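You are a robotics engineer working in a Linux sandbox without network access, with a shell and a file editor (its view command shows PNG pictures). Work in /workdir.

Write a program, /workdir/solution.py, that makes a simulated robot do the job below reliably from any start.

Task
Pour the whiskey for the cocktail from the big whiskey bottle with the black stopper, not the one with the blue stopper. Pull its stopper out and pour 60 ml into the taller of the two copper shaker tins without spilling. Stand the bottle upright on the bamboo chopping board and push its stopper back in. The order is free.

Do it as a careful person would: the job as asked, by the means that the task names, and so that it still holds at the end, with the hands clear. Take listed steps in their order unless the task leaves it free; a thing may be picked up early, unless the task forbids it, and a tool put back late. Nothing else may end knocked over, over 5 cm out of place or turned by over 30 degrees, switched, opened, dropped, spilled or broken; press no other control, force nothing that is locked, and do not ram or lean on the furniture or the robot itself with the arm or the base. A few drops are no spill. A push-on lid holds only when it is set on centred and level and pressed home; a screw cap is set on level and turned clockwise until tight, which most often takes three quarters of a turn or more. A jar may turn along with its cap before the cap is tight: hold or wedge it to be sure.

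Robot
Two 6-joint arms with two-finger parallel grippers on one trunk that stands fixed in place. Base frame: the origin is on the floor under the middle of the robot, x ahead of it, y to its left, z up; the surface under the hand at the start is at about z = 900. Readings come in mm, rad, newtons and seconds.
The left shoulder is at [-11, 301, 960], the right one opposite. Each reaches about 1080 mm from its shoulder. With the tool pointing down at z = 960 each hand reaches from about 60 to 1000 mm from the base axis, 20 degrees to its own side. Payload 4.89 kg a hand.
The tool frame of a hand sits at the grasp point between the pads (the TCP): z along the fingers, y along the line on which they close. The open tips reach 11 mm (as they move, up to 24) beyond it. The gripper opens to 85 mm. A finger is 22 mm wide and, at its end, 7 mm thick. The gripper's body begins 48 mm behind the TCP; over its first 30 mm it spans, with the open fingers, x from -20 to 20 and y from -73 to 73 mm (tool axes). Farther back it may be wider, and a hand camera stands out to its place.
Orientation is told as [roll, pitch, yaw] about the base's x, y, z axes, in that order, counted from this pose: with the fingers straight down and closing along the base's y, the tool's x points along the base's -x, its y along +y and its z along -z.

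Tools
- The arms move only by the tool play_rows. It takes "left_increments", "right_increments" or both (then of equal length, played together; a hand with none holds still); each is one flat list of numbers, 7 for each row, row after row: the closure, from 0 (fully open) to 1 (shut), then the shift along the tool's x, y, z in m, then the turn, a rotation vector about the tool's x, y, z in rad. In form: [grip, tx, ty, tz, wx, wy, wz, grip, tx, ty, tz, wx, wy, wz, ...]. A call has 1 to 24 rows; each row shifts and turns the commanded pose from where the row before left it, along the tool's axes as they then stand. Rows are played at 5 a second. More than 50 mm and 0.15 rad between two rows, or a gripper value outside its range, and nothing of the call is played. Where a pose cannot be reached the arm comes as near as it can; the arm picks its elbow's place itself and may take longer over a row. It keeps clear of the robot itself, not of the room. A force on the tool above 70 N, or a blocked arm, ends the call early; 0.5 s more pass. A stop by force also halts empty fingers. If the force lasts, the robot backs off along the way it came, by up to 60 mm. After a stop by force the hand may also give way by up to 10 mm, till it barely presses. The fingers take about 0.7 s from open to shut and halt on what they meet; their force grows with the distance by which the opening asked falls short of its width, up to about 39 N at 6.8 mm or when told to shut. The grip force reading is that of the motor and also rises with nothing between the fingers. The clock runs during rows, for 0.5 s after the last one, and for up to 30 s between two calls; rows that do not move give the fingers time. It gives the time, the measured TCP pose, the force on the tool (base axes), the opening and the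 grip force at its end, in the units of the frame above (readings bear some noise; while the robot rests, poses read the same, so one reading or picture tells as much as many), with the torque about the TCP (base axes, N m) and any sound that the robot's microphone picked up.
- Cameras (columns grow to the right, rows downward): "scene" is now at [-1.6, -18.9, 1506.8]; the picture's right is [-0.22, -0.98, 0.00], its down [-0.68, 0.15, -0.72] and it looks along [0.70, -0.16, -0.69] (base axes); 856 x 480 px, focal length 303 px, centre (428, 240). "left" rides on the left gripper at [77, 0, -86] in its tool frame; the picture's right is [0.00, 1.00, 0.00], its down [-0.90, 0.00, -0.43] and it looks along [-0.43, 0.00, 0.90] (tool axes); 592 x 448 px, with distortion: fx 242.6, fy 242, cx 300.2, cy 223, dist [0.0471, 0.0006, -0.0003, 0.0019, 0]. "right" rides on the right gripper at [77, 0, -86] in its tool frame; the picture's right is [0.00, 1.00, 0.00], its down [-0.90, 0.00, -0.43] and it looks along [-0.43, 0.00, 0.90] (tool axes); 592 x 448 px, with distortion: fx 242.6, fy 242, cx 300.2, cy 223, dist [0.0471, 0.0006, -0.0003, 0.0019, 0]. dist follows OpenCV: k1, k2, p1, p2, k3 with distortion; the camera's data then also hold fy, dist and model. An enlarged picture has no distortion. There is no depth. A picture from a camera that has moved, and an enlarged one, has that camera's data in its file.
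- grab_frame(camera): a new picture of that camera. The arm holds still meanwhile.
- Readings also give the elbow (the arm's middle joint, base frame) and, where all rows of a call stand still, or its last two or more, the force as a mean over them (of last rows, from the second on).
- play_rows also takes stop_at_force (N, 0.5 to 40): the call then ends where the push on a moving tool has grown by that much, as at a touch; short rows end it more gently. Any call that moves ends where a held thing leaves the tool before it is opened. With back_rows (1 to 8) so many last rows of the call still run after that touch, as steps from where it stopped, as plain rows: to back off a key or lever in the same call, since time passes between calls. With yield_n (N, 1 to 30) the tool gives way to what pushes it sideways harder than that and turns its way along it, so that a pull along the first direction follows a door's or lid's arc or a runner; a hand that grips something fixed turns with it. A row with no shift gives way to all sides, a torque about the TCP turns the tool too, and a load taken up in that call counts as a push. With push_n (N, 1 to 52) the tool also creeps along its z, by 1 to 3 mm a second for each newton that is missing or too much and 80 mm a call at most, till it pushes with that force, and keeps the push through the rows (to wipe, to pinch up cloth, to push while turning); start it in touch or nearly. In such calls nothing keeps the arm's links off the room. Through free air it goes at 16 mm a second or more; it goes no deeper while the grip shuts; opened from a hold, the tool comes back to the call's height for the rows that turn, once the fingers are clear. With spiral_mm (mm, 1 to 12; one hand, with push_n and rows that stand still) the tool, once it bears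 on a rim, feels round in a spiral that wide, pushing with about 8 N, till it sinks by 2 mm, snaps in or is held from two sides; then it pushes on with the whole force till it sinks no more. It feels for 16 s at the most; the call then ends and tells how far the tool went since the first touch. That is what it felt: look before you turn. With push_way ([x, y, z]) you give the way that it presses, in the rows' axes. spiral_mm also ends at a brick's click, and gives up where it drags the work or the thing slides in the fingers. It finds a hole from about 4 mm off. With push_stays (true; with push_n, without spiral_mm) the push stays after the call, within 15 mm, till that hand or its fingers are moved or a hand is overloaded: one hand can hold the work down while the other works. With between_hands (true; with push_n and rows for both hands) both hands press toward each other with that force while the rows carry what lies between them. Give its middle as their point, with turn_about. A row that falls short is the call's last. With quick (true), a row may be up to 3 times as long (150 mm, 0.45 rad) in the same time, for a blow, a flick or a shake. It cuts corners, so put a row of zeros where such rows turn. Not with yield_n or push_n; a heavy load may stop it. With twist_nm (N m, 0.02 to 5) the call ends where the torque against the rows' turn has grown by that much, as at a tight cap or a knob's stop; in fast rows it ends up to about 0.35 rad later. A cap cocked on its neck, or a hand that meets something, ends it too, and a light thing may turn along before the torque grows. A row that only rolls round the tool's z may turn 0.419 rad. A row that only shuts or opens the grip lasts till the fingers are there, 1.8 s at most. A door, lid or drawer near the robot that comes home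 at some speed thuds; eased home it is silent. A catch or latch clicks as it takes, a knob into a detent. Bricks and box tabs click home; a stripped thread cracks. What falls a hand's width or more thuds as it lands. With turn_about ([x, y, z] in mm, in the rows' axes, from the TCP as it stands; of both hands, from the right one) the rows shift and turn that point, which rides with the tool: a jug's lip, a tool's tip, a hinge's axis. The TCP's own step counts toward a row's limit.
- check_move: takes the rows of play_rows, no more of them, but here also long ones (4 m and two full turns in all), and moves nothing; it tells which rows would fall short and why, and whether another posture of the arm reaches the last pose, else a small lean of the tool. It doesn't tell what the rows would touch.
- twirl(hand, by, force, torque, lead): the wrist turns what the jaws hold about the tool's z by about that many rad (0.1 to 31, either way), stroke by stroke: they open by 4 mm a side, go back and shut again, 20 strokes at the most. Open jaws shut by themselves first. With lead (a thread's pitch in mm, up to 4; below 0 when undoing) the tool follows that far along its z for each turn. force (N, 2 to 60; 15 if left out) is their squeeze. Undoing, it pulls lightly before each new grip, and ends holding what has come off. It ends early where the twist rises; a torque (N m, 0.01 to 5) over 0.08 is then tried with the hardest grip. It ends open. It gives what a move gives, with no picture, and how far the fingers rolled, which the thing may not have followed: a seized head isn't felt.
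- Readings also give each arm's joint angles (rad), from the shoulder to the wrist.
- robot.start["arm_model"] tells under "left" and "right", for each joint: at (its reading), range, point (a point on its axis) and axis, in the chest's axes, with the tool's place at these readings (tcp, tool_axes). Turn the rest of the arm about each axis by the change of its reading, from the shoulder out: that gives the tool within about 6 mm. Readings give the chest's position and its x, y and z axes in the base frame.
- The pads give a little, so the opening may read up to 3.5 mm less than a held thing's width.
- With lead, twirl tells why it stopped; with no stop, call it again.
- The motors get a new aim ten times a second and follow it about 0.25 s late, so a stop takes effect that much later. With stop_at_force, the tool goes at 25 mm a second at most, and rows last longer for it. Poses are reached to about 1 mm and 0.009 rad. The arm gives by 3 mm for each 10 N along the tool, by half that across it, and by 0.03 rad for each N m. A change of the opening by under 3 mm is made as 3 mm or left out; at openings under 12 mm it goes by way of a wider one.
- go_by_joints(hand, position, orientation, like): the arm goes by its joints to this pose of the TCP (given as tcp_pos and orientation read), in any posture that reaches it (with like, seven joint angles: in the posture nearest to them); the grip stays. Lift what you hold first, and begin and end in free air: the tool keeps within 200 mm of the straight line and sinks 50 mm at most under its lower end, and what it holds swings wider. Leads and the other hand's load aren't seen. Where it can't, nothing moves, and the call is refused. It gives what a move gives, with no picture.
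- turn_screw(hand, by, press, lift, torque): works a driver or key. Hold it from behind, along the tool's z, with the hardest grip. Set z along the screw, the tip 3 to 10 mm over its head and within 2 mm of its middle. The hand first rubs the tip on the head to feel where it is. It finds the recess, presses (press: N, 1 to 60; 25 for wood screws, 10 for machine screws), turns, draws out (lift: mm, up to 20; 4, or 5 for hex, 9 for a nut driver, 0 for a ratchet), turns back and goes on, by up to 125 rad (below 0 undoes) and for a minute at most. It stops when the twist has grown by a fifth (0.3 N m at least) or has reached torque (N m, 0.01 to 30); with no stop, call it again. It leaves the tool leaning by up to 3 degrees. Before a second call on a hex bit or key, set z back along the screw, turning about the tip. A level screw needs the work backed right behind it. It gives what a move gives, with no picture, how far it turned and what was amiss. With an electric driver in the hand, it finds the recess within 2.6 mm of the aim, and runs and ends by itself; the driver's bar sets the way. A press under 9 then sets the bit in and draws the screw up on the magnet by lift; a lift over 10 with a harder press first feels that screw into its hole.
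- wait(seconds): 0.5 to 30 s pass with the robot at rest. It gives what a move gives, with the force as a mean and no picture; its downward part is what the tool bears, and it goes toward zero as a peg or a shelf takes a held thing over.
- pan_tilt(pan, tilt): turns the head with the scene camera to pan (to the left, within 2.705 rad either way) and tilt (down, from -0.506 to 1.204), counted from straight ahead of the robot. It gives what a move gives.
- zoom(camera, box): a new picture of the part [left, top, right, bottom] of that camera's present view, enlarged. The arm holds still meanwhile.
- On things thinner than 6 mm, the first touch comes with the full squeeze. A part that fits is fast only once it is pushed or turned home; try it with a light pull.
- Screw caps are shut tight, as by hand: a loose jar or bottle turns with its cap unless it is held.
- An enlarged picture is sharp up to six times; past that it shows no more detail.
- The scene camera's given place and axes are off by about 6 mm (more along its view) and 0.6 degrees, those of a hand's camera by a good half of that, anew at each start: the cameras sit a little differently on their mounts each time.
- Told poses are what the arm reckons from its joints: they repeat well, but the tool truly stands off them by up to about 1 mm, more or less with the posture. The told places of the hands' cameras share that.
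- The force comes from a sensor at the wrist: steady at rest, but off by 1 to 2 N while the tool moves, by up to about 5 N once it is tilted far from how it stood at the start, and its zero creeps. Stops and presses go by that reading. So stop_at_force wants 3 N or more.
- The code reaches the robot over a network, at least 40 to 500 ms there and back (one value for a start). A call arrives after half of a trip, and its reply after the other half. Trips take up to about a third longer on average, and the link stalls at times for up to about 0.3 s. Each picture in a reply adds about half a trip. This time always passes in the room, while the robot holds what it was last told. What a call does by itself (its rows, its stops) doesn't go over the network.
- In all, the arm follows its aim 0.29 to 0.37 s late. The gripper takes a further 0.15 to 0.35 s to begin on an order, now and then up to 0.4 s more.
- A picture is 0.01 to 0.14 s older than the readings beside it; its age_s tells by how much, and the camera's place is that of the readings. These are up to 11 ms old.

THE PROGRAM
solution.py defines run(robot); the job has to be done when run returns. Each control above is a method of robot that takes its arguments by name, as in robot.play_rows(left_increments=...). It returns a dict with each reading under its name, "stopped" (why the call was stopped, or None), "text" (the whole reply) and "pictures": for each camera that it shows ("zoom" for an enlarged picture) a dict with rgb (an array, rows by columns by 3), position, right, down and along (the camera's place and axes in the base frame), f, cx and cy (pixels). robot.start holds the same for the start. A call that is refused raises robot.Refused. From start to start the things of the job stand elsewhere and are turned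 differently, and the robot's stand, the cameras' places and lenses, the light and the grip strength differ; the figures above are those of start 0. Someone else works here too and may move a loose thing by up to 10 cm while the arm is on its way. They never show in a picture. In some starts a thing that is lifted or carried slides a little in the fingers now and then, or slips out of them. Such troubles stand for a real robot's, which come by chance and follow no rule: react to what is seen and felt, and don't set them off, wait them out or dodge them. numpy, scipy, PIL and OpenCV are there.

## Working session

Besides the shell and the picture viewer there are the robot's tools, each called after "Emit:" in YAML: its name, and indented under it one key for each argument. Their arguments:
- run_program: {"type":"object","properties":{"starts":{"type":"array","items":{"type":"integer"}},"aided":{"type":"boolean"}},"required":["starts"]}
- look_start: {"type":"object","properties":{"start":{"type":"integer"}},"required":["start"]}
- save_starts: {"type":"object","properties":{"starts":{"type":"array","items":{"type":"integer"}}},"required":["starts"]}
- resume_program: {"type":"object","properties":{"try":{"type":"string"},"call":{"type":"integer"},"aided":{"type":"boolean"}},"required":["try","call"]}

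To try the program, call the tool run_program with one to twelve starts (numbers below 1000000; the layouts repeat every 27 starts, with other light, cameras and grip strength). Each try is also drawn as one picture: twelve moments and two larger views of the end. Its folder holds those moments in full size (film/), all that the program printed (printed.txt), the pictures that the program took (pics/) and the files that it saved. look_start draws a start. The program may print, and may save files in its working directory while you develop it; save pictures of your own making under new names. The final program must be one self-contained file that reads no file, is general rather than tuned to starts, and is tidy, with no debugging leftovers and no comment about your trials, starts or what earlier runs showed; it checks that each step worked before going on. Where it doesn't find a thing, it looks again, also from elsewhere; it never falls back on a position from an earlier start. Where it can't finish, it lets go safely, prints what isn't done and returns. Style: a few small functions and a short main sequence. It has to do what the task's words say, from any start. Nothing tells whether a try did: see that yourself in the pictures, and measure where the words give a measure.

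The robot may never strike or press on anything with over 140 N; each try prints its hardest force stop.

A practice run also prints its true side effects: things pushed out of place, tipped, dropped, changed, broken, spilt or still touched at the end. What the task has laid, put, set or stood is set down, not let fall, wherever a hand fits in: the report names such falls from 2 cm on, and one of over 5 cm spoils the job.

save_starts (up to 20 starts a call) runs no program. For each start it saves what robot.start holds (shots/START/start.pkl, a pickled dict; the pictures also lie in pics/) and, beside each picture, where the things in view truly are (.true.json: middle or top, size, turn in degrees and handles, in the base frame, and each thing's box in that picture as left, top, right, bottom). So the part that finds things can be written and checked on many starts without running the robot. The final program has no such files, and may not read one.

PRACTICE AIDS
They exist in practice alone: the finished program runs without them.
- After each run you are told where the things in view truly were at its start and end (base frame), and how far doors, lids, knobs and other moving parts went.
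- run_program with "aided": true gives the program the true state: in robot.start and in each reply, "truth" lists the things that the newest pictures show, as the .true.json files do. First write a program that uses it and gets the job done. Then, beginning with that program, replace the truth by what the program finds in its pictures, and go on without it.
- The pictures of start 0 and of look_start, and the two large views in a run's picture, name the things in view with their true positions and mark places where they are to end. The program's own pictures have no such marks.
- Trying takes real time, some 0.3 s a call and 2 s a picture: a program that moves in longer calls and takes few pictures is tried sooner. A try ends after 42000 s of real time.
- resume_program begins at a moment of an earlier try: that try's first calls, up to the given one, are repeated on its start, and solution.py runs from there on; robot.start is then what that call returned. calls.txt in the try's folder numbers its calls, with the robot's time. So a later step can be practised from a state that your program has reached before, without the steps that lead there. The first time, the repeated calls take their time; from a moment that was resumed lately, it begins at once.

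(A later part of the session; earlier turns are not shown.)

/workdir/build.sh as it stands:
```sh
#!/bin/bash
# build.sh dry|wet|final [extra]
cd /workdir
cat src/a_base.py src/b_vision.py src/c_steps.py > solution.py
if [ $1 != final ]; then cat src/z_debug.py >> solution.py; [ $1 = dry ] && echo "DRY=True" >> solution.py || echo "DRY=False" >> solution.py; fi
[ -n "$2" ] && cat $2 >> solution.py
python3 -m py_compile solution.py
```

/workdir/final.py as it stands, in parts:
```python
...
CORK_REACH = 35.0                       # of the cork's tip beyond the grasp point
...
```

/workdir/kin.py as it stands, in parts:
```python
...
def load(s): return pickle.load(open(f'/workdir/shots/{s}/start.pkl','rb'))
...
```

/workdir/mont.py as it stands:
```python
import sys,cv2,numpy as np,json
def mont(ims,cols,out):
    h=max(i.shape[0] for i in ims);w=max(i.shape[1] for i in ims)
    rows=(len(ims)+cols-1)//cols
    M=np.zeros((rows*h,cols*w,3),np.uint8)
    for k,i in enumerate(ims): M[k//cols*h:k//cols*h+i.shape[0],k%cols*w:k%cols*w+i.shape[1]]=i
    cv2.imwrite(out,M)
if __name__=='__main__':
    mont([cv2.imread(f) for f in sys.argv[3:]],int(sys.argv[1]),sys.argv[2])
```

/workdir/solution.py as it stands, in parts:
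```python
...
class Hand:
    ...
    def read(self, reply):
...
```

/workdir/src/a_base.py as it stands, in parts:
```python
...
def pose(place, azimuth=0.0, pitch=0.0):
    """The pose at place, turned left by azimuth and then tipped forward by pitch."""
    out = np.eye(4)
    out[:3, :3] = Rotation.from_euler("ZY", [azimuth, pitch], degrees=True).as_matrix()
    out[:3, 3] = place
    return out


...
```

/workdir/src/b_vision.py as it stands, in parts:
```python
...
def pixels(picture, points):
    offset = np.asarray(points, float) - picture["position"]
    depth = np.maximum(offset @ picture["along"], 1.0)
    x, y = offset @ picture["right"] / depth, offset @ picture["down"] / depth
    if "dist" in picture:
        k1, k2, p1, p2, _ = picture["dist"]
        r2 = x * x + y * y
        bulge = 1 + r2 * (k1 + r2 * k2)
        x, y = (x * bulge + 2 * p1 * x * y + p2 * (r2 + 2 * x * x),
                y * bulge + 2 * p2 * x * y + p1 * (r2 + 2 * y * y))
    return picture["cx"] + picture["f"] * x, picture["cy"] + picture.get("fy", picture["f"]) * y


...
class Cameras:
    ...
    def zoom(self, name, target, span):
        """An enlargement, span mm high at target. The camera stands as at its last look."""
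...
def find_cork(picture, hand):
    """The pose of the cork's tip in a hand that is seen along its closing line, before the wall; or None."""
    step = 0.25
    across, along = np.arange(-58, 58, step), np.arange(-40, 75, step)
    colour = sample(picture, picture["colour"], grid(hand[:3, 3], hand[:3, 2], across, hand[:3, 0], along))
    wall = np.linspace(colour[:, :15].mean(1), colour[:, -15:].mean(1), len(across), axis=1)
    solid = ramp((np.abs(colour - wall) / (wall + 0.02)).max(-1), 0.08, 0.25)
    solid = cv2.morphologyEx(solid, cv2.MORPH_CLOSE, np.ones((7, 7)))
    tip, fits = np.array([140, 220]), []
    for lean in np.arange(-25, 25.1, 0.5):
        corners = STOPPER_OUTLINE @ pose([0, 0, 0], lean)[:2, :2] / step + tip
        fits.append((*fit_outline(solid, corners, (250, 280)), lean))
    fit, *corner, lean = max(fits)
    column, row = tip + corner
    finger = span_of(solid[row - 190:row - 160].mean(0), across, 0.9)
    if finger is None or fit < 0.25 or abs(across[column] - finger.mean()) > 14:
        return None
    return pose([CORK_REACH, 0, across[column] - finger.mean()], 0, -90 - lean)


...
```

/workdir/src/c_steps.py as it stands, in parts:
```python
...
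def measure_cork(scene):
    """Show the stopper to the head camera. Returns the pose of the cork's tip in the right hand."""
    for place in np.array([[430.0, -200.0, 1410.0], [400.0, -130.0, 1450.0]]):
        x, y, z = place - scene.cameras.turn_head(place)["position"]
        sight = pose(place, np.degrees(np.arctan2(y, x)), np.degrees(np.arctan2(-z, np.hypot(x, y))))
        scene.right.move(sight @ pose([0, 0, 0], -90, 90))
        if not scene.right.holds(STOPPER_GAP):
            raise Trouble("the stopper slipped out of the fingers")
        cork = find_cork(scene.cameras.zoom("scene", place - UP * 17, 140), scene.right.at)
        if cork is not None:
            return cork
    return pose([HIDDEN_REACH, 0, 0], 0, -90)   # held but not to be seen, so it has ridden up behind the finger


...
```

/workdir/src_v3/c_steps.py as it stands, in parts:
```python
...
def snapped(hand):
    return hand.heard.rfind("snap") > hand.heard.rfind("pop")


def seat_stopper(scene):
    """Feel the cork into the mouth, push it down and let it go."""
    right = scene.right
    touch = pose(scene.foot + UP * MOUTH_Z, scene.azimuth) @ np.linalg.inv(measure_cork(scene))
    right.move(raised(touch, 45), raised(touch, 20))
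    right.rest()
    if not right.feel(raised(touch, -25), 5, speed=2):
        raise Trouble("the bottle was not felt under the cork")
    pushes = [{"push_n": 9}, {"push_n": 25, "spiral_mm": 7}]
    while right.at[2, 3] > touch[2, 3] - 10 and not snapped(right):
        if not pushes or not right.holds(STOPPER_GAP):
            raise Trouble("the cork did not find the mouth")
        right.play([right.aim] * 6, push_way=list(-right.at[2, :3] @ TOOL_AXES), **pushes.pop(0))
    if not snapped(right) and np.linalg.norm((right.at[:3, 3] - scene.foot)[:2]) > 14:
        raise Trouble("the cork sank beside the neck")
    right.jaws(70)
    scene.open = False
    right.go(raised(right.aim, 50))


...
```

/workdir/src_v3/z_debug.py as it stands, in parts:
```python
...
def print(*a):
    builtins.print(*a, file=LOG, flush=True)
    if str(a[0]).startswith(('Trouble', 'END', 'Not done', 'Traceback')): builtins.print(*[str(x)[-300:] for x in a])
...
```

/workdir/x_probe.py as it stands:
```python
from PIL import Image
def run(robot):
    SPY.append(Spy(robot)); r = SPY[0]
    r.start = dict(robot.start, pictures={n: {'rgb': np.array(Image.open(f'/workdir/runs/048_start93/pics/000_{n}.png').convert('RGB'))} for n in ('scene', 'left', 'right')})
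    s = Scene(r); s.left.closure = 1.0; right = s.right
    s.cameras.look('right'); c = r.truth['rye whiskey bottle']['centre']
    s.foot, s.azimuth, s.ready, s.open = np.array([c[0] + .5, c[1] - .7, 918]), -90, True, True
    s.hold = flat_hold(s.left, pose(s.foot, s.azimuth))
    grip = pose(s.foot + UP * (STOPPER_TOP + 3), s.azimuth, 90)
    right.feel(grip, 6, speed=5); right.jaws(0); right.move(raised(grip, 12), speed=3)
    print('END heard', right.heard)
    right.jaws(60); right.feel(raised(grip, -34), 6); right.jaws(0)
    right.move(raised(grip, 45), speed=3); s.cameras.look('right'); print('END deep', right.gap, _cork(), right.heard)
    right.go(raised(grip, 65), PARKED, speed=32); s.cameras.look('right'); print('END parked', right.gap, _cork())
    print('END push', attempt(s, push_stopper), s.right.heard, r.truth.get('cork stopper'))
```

```bash
cd /workdir && ls runs/051_start93/pics | head -40; ls runs/048_start93/pics | tail -60 | head -30; cat zm.py; grep -h measure_cork runs/04[38]*/log.txt | cut -c1-200
```

```text
065_right.json
065_right.png
077_right.json
077_right.png
079_right.json
079_right.png
082_scene.json
082_scene.png
084_zoom.json
084_zoom.png
087_scene.json
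087_scene.png
099_left.json
099_left.png
100_zoom.json
100_zoom.png
106_scene.json
106_scene.png
108_zoom.json
108_zoom.png
110_scene.json
110_scene.png
122_left.json
122_left.png
123_zoom.json
123_zoom.png
129_scene.json
129_scene.png
131_zoom.json
131_zoom.png
133_scene.json
133_scene.png
144_left.json
144_left.png
145_zoom.json
145_zoom.png
151_scene.json
151_scene.png
153_zoom.json
153_zoom.png
295_scene.json
295_scene.png
297_zoom.json
297_zoom.png
306_left.json
306_left.png
307_zoom.json
307_zoom.png
313_scene.json
313_scene.png
315_zoom.json
315_zoom.png
324_left.json
324_left.png
325_zoom.json
325_zoom.png
331_scene.json
331_scene.png
333_zoom.json
333_zoom.png
342_left.json
342_left.png
343_zoom.json
343_zoom.png
349_scene.json
349_scene.png
351_zoom.json
351_zoom.png
360_left.json
360_left.png
import sys,glob,cv2,numpy as np
from mont import mont
d,lo,hi,cols=sys.argv[1],int(sys.argv[2]),int(sys.argv[3]),int(sys.argv[4])
ims=[]
for f in sorted(glob.glob(d+'/pics/*zoom.png')):
    n=int(f.split('/')[-1][:3])
    if lo<=n<=hi:
        i=cv2.imread(f); i=cv2.resize(i,(480,int(480*i.shape[0]/i.shape[1])),interpolation=cv2.INTER_AREA)[:270]
        cv2.putText(i,str(n),(5,20),0,.7,(0,255,255),2); ims.append(i)
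mont(ims,cols,'/tmp/zm.png')
measure_cork #217-221 t=354.3 ('tip', array([35. ,  0. , -0.9]), 'middle', array([18.5,  0. , -0.9]), 'tilt', 0.0, 'true', (array([19.4,  0.1, -0.9]), 13))
measure_cork #188-192 t=320.2 ('tip', array([35. ,  0. , -1.3]), 'middle', array([18.5,  0. , -1.5]), 'tilt', -1.0, 'true', (array([19.6, -1. , -2.3]), 21))
measure_cork #156-160 t=310.8 ('tip', array([35. ,  0. , -4.5]), 'middle', array([18.5,  0. , -4.5]), 'tilt', 0.0, 'true', (array([20.2,  0. , -4.3]), 21))
measure_cork #135-139 t=242.2 ('tip', array([35. ,  0. , -1.7]), 'middle', array([18.5,  0. , -2.3]), 'tilt', -2.0, 'true', (array([19.4, -0.6, -1.6]), 17))
measure_cork #233-237 t=456.6 ('tip', array([35.,  0., -1.]), 'middle', array([18.5,  0. , -1. ]), 'tilt', 0.0, 'true', (array([17.4, -0.8, -0.8]), 22))
measure_cork #133-137 t=246.7 ('tip', array([35. ,  0. , -1.5]), 'middle', array([18.5,  0. , -2.1]), 'tilt', -2.0, 'true', (array([20.1, -0.7, -1.9]), 17))
measure_cork #202-206 t=392.5 ('tip', array([35.,  0., -0.]), 'middle', array([18.5,  0. , -0. ]), 'tilt', 0.0, 'true', (array([20.7,  0.5, -0.1]), 17))
measure_cork #129-133 t=237.1 ('tip', array([35.,  0.,  1.]), 'middle', array([18.5,  0. ,  1. ]), 'tilt', 0.0, 'true', (array([19.8,  0.3,  2.1]), 17))
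measure_cork #124-128 t=216.1 ('tip', array([35. ,  0. , -3.6]), 'middle', array([18.5,  0. , -3.6]), 'tilt', 0.0, 'true', (array([18.4, -0.4, -3.4]), 22))
measure_cork #162-166 t=289.1 ('tip', array([35. ,  0. , 10.2]), 'middle', array([18.5,  0. , 10.5]), 'tilt', 1.0, 'true', (array([19.6,  0.5, 11. ]), 13))
measure_cork #163-167 t=294.1 ('tip', array([35. ,  0. , -3.4]), 'middle', array([18.5,  0. , -3.9]), 'tilt', -2.0, 'true', (array([20.3, -0.6, -4.6]), 13))
measure_cork #138-142 t=296.1 ('tip', array([35.,  0., -1.]), 'middle', array([18.5,  0. , -1.2]), 'tilt', -0.5, 'true', (array([18.3,  0.8, -0.5]), 17))
measure_cork #250-254 t=422.4 ('tip', array([35. ,  0. ,  1.9]), 'middle', array([18.5,  0. ,  2. ]), 'tilt', 0.5, 'true', (array([17.7, -0.3,  2.5]), 20))
measure_cork #146-150 t=288.2 ('tip', array([35. ,  0. , -2.7]), 'middle', array([18.5,  0. , -2.7]), 'tilt', 0.0, 'true', (array([20.1,  0.5, -2.3]), 13))
measure_cork #122-126 t=238.8 ('tip', array([35. ,  0. ,  0.1]), 'middle', array([18.5,  0. ,  0.1]), 'tilt', 0.0, 'true', (array([19.2, -0.2, -0.1]), 17))
measure_cork #126-130 t=217.7 ('tip', array([35. ,  0. , -0.7]), 'middle', array([18.5,  0. , -1.3]), 'tilt', -2.0, 'true', (array([20. ,  0.4, -1.1]), 18))
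measure_cork #187-191 t=374.2 ('tip', array([35.,  0.,  0.]), 'middle', array([18.5,  0. ,  0. ]), 'tilt', 0.0, 'true', (array([20.2,  0.2,  0. ]), 14))
measure_cork #146-150 t=283.1 ('tip', array([35.,  0., -5.]), 'middle', array([18.5,  0. , -5. ]), 'tilt', 0.0, 'true', (array([19.4, -0.2, -5. ]), 22))
measure_cork #142-146 t=250.3 ('tip', array([35. ,  0. , -2.8]), 'middle', array([18.5,  0. , -3.4]), 'tilt', -2.0, 'true', (array([19.6,  0. , -3.5]), 15))
measure_cork #178-182 t=352.9 ('tip', array([35. ,  0. ,  4.5]), 'middle', array([18.5,  0. ,  4.5]), 'tilt', 0.0, 'true', (array([19.8,  0.2,  4.5]), 22))
measure_cork #253-257 t=394.5 ('tip', array([35. ,  0. , -1.2]), 'middle', array([18.5,  0. , -1.2]), 'tilt', 0.0, 'true', (array([19.7,  0.5, -0.7]), 13))
measure_cork #188-192 t=325.0 ('tip', array([35. ,  0. ,  1.7]), 'middle', array([18.5,  0. ,  1.7]), 'tilt', 0.0, 'true', (array([21.1,  0.4,  1.4]), 17))
measure_cork #227-231 t=473.1 ('tip', array([35. ,  0. , -3.4]), 'middle', array([18.5,  0. , -3.2]), 'tilt', 0.5, 'true', (array([19.1, -0.1, -3. ]), 14))
```

```bash
cd /workdir && grep -n "Trouble\|in right" runs/048_start93/log.txt | head -20; python3 - <<'E'
import cv2,glob,numpy as np
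from mont import mont
fs=['runs/048_start93/pics/297_zoom.png','runs/051_start93/pics/'+sorted(f.split('/')[-1] for f in glob.glob('runs/051_start93/pics/*zoom.png'))[0]]
print(sorted(f.split('/')[-1] for f in glob.glob('runs/051_start93/pics/*zoom.png')))
E
python3 zm.py runs/051_start93 50 200 4
```

```text
27:   #56 t=105.6 in right [-19.8   0.4   1.8] tilt 2 yaw 9.0 gap 32.9
67:Trouble: the stopper is not to be seen between the fingers
73:Trouble: the stopper is not to be seen between the fingers
79:Trouble: the stopper is not to be seen between the fingers
86:Trouble: the stopper is not to be seen between the fingers
93:Trouble: the stopper is not to be seen between the fingers
99:Trouble: the stopper is not to be seen between the fingers
105:Trouble: the stopper is not to be seen between the fingers
112:Trouble: the stopper is not to be seen between the fingers
119:Trouble: the stopper is not to be seen between the fingers
125:Trouble: the stopper is not to be seen between the fingers
131:Trouble: the stopper is not to be seen between the fingers
138:Trouble: the stopper is not to be seen between the fingers
141:Trouble: the counter was not felt under the stopper
143:Trouble: the counter was not felt under the stopper
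145:Trouble: the counter was not felt under the stopper
147:Trouble: the counter was not felt under the stopper
149:Trouble: the counter was not felt under the stopper
151:Trouble: the counter was not felt under the stopper
153:Trouble: the counter was not felt under the stopper
['084_zoom.png', '100_zoom.png', '108_zoom.png', '123_zoom.png', '131_zoom.png', '145_zoom.png', '153_zoom.png', '167_zoom.png', '175_zoom.png', '189_zoom.png', '196_zoom.png', '210_zoom.png', '217_zoom.png', '254_zoom.png', '257_zoom.png', '260_zoom.png', '276_zoom.png', '279_zoom.png', '282_zoom.png', '298_zoom.png', '301_zoom.png', '304_zoom.png', '320_zoom.png', '323_zoom.png', '326_zoom.png']
```

View /tmp/zm.png

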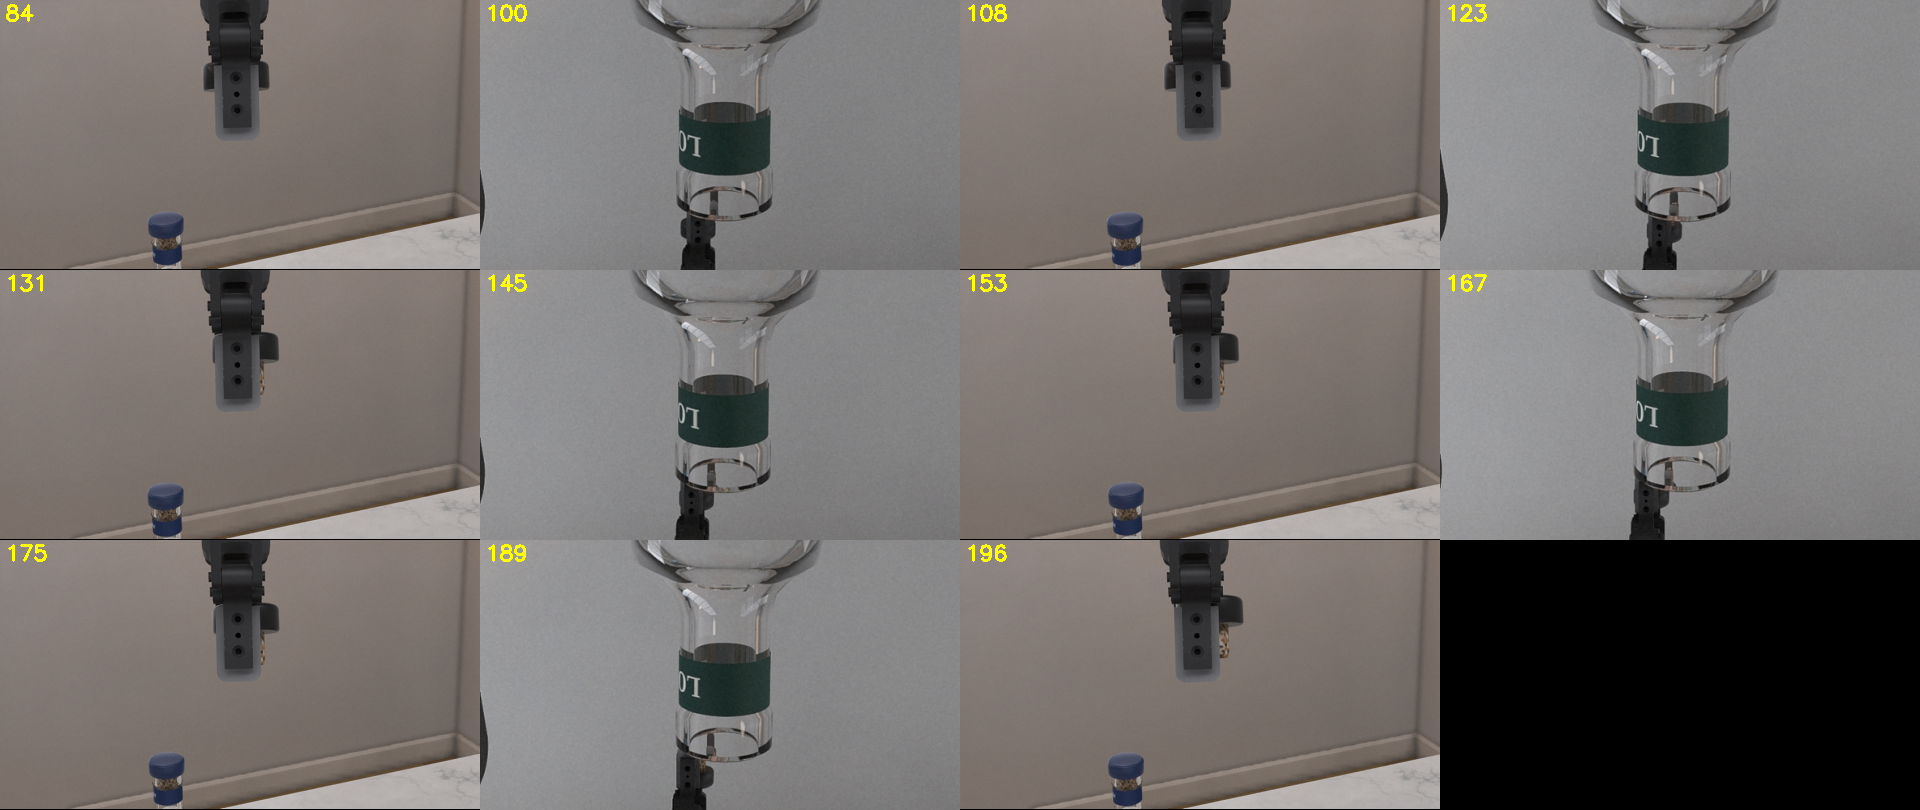

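View /workdir/runs/048_start93/pics/297_zoom.png

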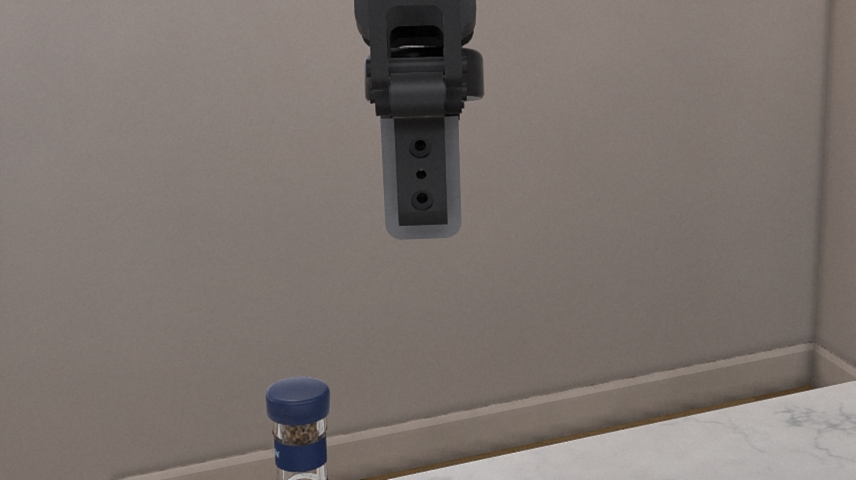

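```bash
cd /workdir && python3 - <<'E'
p='src/c_steps.py'; s=open(p).read()
s=s.replace("[400.0, -130.0, 1450.0]","[480.0, -280.0, 1420.0]")
old="""    pushes = [{"push_n": 9}, {"push_n": 25, "spiral_mm": 7}]
    while right.at[2, 3] > touch[2, 3] - 10 and not snapped(right):
"""
new="""    rim = max(right.at[2, 3], touch[2, 3])
    pushes = [{"push_n": 9}, {"push_n": 25, "spiral_mm": 7}]
    while right.at[2, 3] > rim - 10 and not snapped(right):
"""
assert old in s
s=s.replace(old,new); open(p,'w').write(s)
E
./build.sh wet x_probe.py; grep -n "HIDDEN" solution.py
```

```text
28:CORK_REACH, HIDDEN_REACH = 35.0, -5.0   # of the cork's tip beyond the grasp point: as gripped, and behind the finger
782:    return pose([HIDDEN_REACH, 0, 0], 0, -90)   # held but not to be seen, so it has ridden up behind the finger
```

Emit:
resume_program:
  try: "runs/048_start93"
  call: 50
  aided: true

```text
start 93: the program ran to its end; ended at 161 s after 35 calls; force stops 0; side effects: none; picture: runs/052_start93/film.png
truly, at the start (base frame, mm): rye whiskey bottle middle [827.0, -10.0, 1029.0], turned -129.0 degrees; large copper shaker tin middle [449.0, -295.0, 988.0], turned -104.0 degrees; chopping board top [578.0, 92.0, 918.0], turned 88.0 degrees; bitters cap middle [620.0, -196.0, 1062.0], turned 112.0 degrees; part-peeled orange middle [591.0, 137.0, 955.0], turned 90.0 degrees; half-lifted orange peel middle [618.0, 113.0, 968.0], turned 90.0 degrees; bamboo chopping board middle [578.0, 92.0, 909.0], turned 88.0 degrees; bitters bottle middle [620.0, -196.0, 984.0], turned 112.0 degrees; torn orange end middle [532.0, -117.0, 917.0], turned 90.0 degrees
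truly, at the end (base frame, mm): rye whiskey bottle middle [487.0, 7.0, 1047.0], turned -90.0 degrees; large copper shaker tin middle [449.0, -295.0, 988.0], turned -104.0 degrees; chopping board top [578.0, 92.0, 918.0], turned 88.0 degrees; cork stopper middle [487.0, 7.0, 1176.0], turned -81.0 degrees; part-peeled orange middle [591.0, 137.0, 955.0], turned 90.0 degrees; half-lifted orange peel middle [618.0, 113.0, 968.0], turned 90.0 degrees; bamboo chopping board middle [578.0, 92.0, 909.0], turned 88.0 degrees; orange peel middle [651.0, 101.0, 923.0]; torn orange end middle [532.0, -117.0, 917.0], turned 90.0 degrees; bitters cap middle [620.0, -196.0, 1062.0], turned 112.0 degrees; bitters bottle middle [620.0, -196.0, 984.0], turned 112.0 degrees; small copper shaker tin middle [475.0, -615.0, 964.0], turned 90.0 degrees; tall copper jigger middle [600.0, -565.0, 961.0], turned 90.0 degrees
END heard 
END deep 34.4 (array([-2.5, -0.4, -1.6]), 0) pop
END parked 34.4 (array([-2.3, -0.1, -1.8]), 1)
END push True popsnap {'name': 'cork stopper', 'centre': [487.0, 7.0, 1176.0], 'size': [35.0, 35.0, 32.0], 'yaw': -81.0, 'tilt': 0, 'foot_top_z': [1160.0, 1192.0]}
```

```bash
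cd /workdir && cut -c1-300 runs/052_start93/log.txt; python3 zm.py runs/052_start93 50 200 3
```

```text
   #1 t=90.7 in left [11.6 -0.3 31.3] tilt 0 yaw -90.0 gap 56.9
   #2 t=93.8 play_rows {'stop_at_force': 6} right [486.3, 5.3, 1195.2] F [0.7, 0.1, 0.7] gap 85.2 {}
   shut right 34.8 [0.8 0.9 2.3]
END heard 
   #6 t=105.5 play_rows {'stop_at_force': 6} right [486.0, 5.2, 1173.2] F [0.3, 0.5, 0.8] gap 60.4 {}
   shut right 34.4 [1.1 0.3 1.1]
   #8 t=113.4 play_rows {} right [486.4, 5.6, 1238.4] F [0.8, 0.2, -0.4] gap 34.4 {'heard': 'pop'}
   #10 t=114.4 in right [-2.5 -0.4 -1.6] tilt 0 yaw -90.0 gap 34.4
END deep 34.4 (array([-2.5, -0.4, -1.6]), 0) pop
END parked 34.4 (array([-2.3, -0.1, -1.8]), 1)
   #20 t=129.6 in right [-0.4 -0.6  0.7] tilt 18 yaw -107.0 gap 34.0
measure_cork #12-20 t=129.6 ('tip', array([-5.,  0.,  0.]), 'middle', array([-21.5,   0. ,   0. ]), 'tilt', 0.0, 'true', (array([-0.4, -0.6,  0.7]), 18))
   #23 t=140.4 play_rows {'stop_at_force': 5} right [487.3, 5.4, 1191.9] F [1.0, 0.2, 0.6] gap 34.0 {'stopped': 'stopped in row 24 touch'}
   #24 t=142.3 play_rows {'push_n': 9} right [487.3, 5.1, 1192.0] F [0.5, -0.6, 9.8] gap 34.0 {}
   #25 t=144.8 play_rows {'push_n': 25, 'spiral_mm': 7} right [486.8, 6.6, 1175.5] F [1.6, 0.0, 2.0] gap 34.0 {'stopped': 'stopped in row 6 (right hand): it sank and bears again, or is held from two sides; the commanded pose is now the measured one', 'the right tool went since the first touch': [-0.
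sight_bottle #33-35 t=160.7 (4.7, 'err', array([ 4.2, -1.3]), ([487.0, 7.0, 1047.0], -90.0, 0))
locate_bottle #32-35 t=160.7 ('err', array([ 4.2, -1.3]))
push_stopper #12-35 t=160.7 popsnap
END push True popsnap {'name': 'cork stopper', 'centre': [487.0, 7.0, 1176.0], 'size': [35.0, 35.0, 32.0], 'yaw': -81.0, 'tilt': 0, 'foot_top_z': [1160.0, 1192.0]}
```

View /tmp/zm.png

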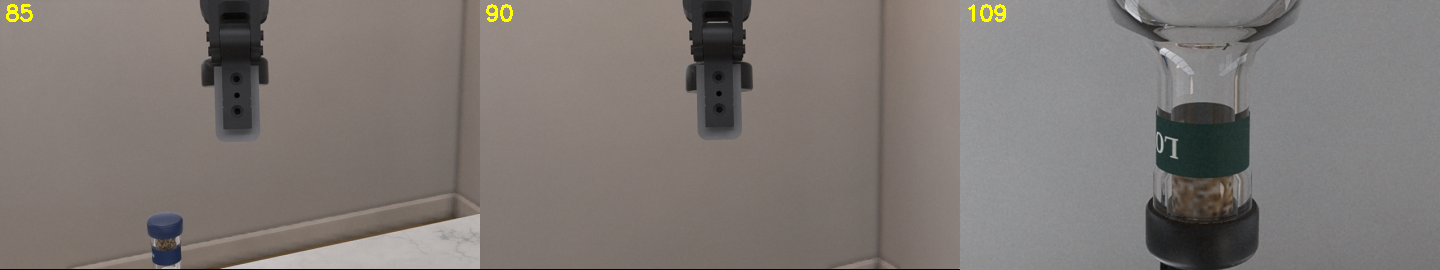

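```bash
cd /workdir && cat > tmp/ck.py <<'E'
import sys,glob,json,re,cv2,numpy as np
sys.path.insert(0,'/workdir')
src=open('/workdir/src/a_base.py').read()+open('/workdir/src/b_vision.py').read()
src=src.replace("    if finger is None or fit < 0.25 or","    print('   fit %.2f reach %.1f across %.1f lean %.1f'%(fit,along[row],across[column],lean),finger)\n    if finger is None or fit < 0.25 or")
exec(src)
for d in sys.argv[1:]:
    rgb=cv2.imread(d+'/pics/000_scene.png') if glob.glob(d+'/pics/000_scene.png') else cv2.imread('runs/048_start93/pics/000_scene.png')
    rgb=rgb[...,::-1].reshape(-1,3).astype(np.float32); rgb=rgb[rgb.max(1)<252]; white=np.median(rgb[rgb.min(1)>=np.percentile(rgb.min(1),85)],axis=0)
    for f in sorted(glob.glob(d+'/pics/*zoom.json')):
        j=json.load(open(f)); j=j.get('camera',j) if isinstance(j.get('camera'),dict) else j
        p={k:np.array(v) if isinstance(v,list) else v for k,v in j.items()}
        place=np.array([430.,-200,1410]); v=place-p['position']
        if p['position'][0]>100 or v@p['along']/np.linalg.norm(v)<0.995: continue
        p['colour']=cv2.imread(f[:-4]+'png')[...,::-1].astype(np.float32)/white
        x,y,z=v; hand=pose(place,np.degrees(np.arctan2(y,x)),np.degrees(np.arctan2(-z,np.hypot(x,y))))@pose([0,0,0],-90,90)
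        print(f,end=''); find_cork(p,hand)
E
cat runs/051_start93/pics/084_zoom.json | head -c 600; echo; python3 tmp/ck.py runs/051_start93 runs/044_* runs/043_* 2>&1 | tail -50
```

```text
{"position": [3.9, -41.6, 1552.0], "right": [-0.4216, -0.9068, 0.0001], "down": [-0.2559, 0.1189, -0.9594], "along": [0.8699, -0.4045, -0.2822], "f": 1642.4, "cx": 553.1, "cy": 158.3, "age_s": 0.039}
runs/051_start93/pics/084_zoom.json   fit 0.20 reach 15.5 across -3.8 lean -2.5 [-14.56393739  11.13473966]
runs/051_start93/pics/108_zoom.json   fit 0.21 reach 16.0 across -3.0 lean -2.0 [-13.88951548  11.64999998]
runs/051_start93/pics/131_zoom.json   fit 0.18 reach 15.0 across 2.2 lean 1.0 [-15.06617996  11.06524239]
runs/051_start93/pics/153_zoom.json   fit 0.20 reach 15.8 across 2.2 lean 0.0 [-14.39327432  11.37745688]
runs/051_start93/pics/175_zoom.json   fit 0.18 reach 15.0 across 2.8 lean 1.0 [-14.57277817  11.57663764]
runs/051_start93/pics/196_zoom.json   fit 0.22 reach 16.0 across 4.8 lean 1.0 [-14.96353959  11.14797467]
runs/051_start93/pics/217_zoom.json   fit 0.27 reach 16.5 across -3.5 lean -2.0 [-14.35015045  20.74999968]
runs/044_start212/pics/171_zoom.json   fit 0.46 reach 38.8 across 4.5 lean 2.0 [-5.51556824 17.2771371 ]
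runs/044_start213/pics/229_zoom.json   fit 0.44 reach 33.2 across -8.2 lean 2.0 [-21.53564379   1.2784994 ]
runs/044_start214/pics/169_zoom.json   fit 0.36 reach 37.0 across -3.8 lean 2.0 [-9.5339105  12.52699729]
runs/044_start215/pics/151_zoom.json   fit 0.37 reach 38.5 across 1.8 lean 0.5 [-10.04373012  12.44869225]
runs/044_start216/pics/173_zoom.json   fit 0.50 reach 38.8 across 7.5 lean -0.5 [-4.38801198 18.98374865]
runs/044_start217/pics/178_zoom.json   fit 0.50 reach 43.2 across 5.0 lean 0.5 [-5.5261943  17.27539171]
runs/044_start218/pics/171_zoom.json   fit 0.49 reach 37.0 across -3.2 lean 0.0 [-12.7756362   10.02500688]
runs/044_start219/pics/166_zoom.json   fit 0.54 reach 39.0 across -1.0 lean 0.0 [-13.51785052  10.03468166]
runs/044_start220/pics/253_zoom.json   fit 0.56 reach 35.2 across -1.5 lean 1.5 [-12.52634017  10.77564368]
runs/044_start221/pics/171_zoom.json   fit 0.40 reach 39.2 across 3.5 lean 0.5 [-6.2759102  16.06511894]
runs/044_start222/pics/310_zoom.json   fit 0.48 reach 40.2 across -2.8 lean 0.0 [-8.77538209 14.5954472 ]
runs/044_start223/pics/153_zoom.json   fit 0.54 reach 40.0 across -5.8 lean 0.0 [-14.79781503   8.50117282]
runs/043_start125/pics/253_zoom.json   fit 0.49 reach 39.5 across 6.5 lean -1.0 [-4.27975763 19.09782852]
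runs/043_start200/pics/220_zoom.json   fit 0.46 reach 36.5 across -0.5 lean 0.5 [-10.53801308  12.05026953]
runs/043_start205/pics/188_zoom.json   fit 0.45 reach 29.0 across 3.8 lean 0.5 [-3.27486676 19.52279448]
runs/043_start207/pics/164_zoom.json   fit 0.41 reach 33.8 across 11.5 lean 0.0 [ 2.21704377 24.60244747]
runs/043_start59/pics/267_zoom.json   fit 0.51 reach 28.0 across -4.5 lean 0.0 [-15.26410748   8.16856489]
runs/043_start70/pics/163_zoom.json   fit 0.44 reach 33.2 across 6.8 lean 2.0 [-3.02944078 19.54735746]
runs/043_start76/pics/235_zoom.json   fit 0.53 reach 36.5 across -4.2 lean 0.0 [-15.77502775   7.29039277]
runs/043_start78/pics/158_zoom.json   fit 0.45 reach 32.0 across 1.5 lean 0.0 [-10.78233705  11.82053382]
runs/043_start83/pics/152_zoom.json   fit 0.52 reach 39.0 across -0.5 lean 0.0 [-8.77203896 15.00966576]
runs/043_start91/pics/193_zoom.json   fit 0.42 reach 43.0 across 9.8 lean -1.5 [-11.77611843  11.32815707]
runs/043_start93/pics/193_zoom.json   fit 0.39 reach 30.2 across -6.0 lean 2.0 [-13.56148637   8.69598498]
runs/043_start96/pics/168_zoom.json   fit 0.44 reach 32.8 across 2.0 lean 0.5 [-8.29660706 14.29603792]
```

```bash
cd /workdir && python3 - <<'E'
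p='src/b_vision.py'; s=open(p).read()
old="    if finger is None or fit < 0.25 or abs(across[column] - finger.mean()) > 14:\n"
new="    if finger is None or fit < 0.25 or along[row] < CORK_REACH - 12 or abs(across[column] - finger.mean()) > 14:\n"
assert old in s
open(p,'w').write(s.replace(old,new))
E
./build.sh final && cp solution.py final.py && cp solution.py final_v4.py && rm -rf src_v4 && cp -r src src_v4 && awk 'length>120' solution.py; python3 -m pyflakes solution.py 2>&1 | head; grep -n "truth\|open(\|debug" solution.py; wc -l solution.py
```

```text
python3.13: No module named pyflakes
1056 solution.py
```

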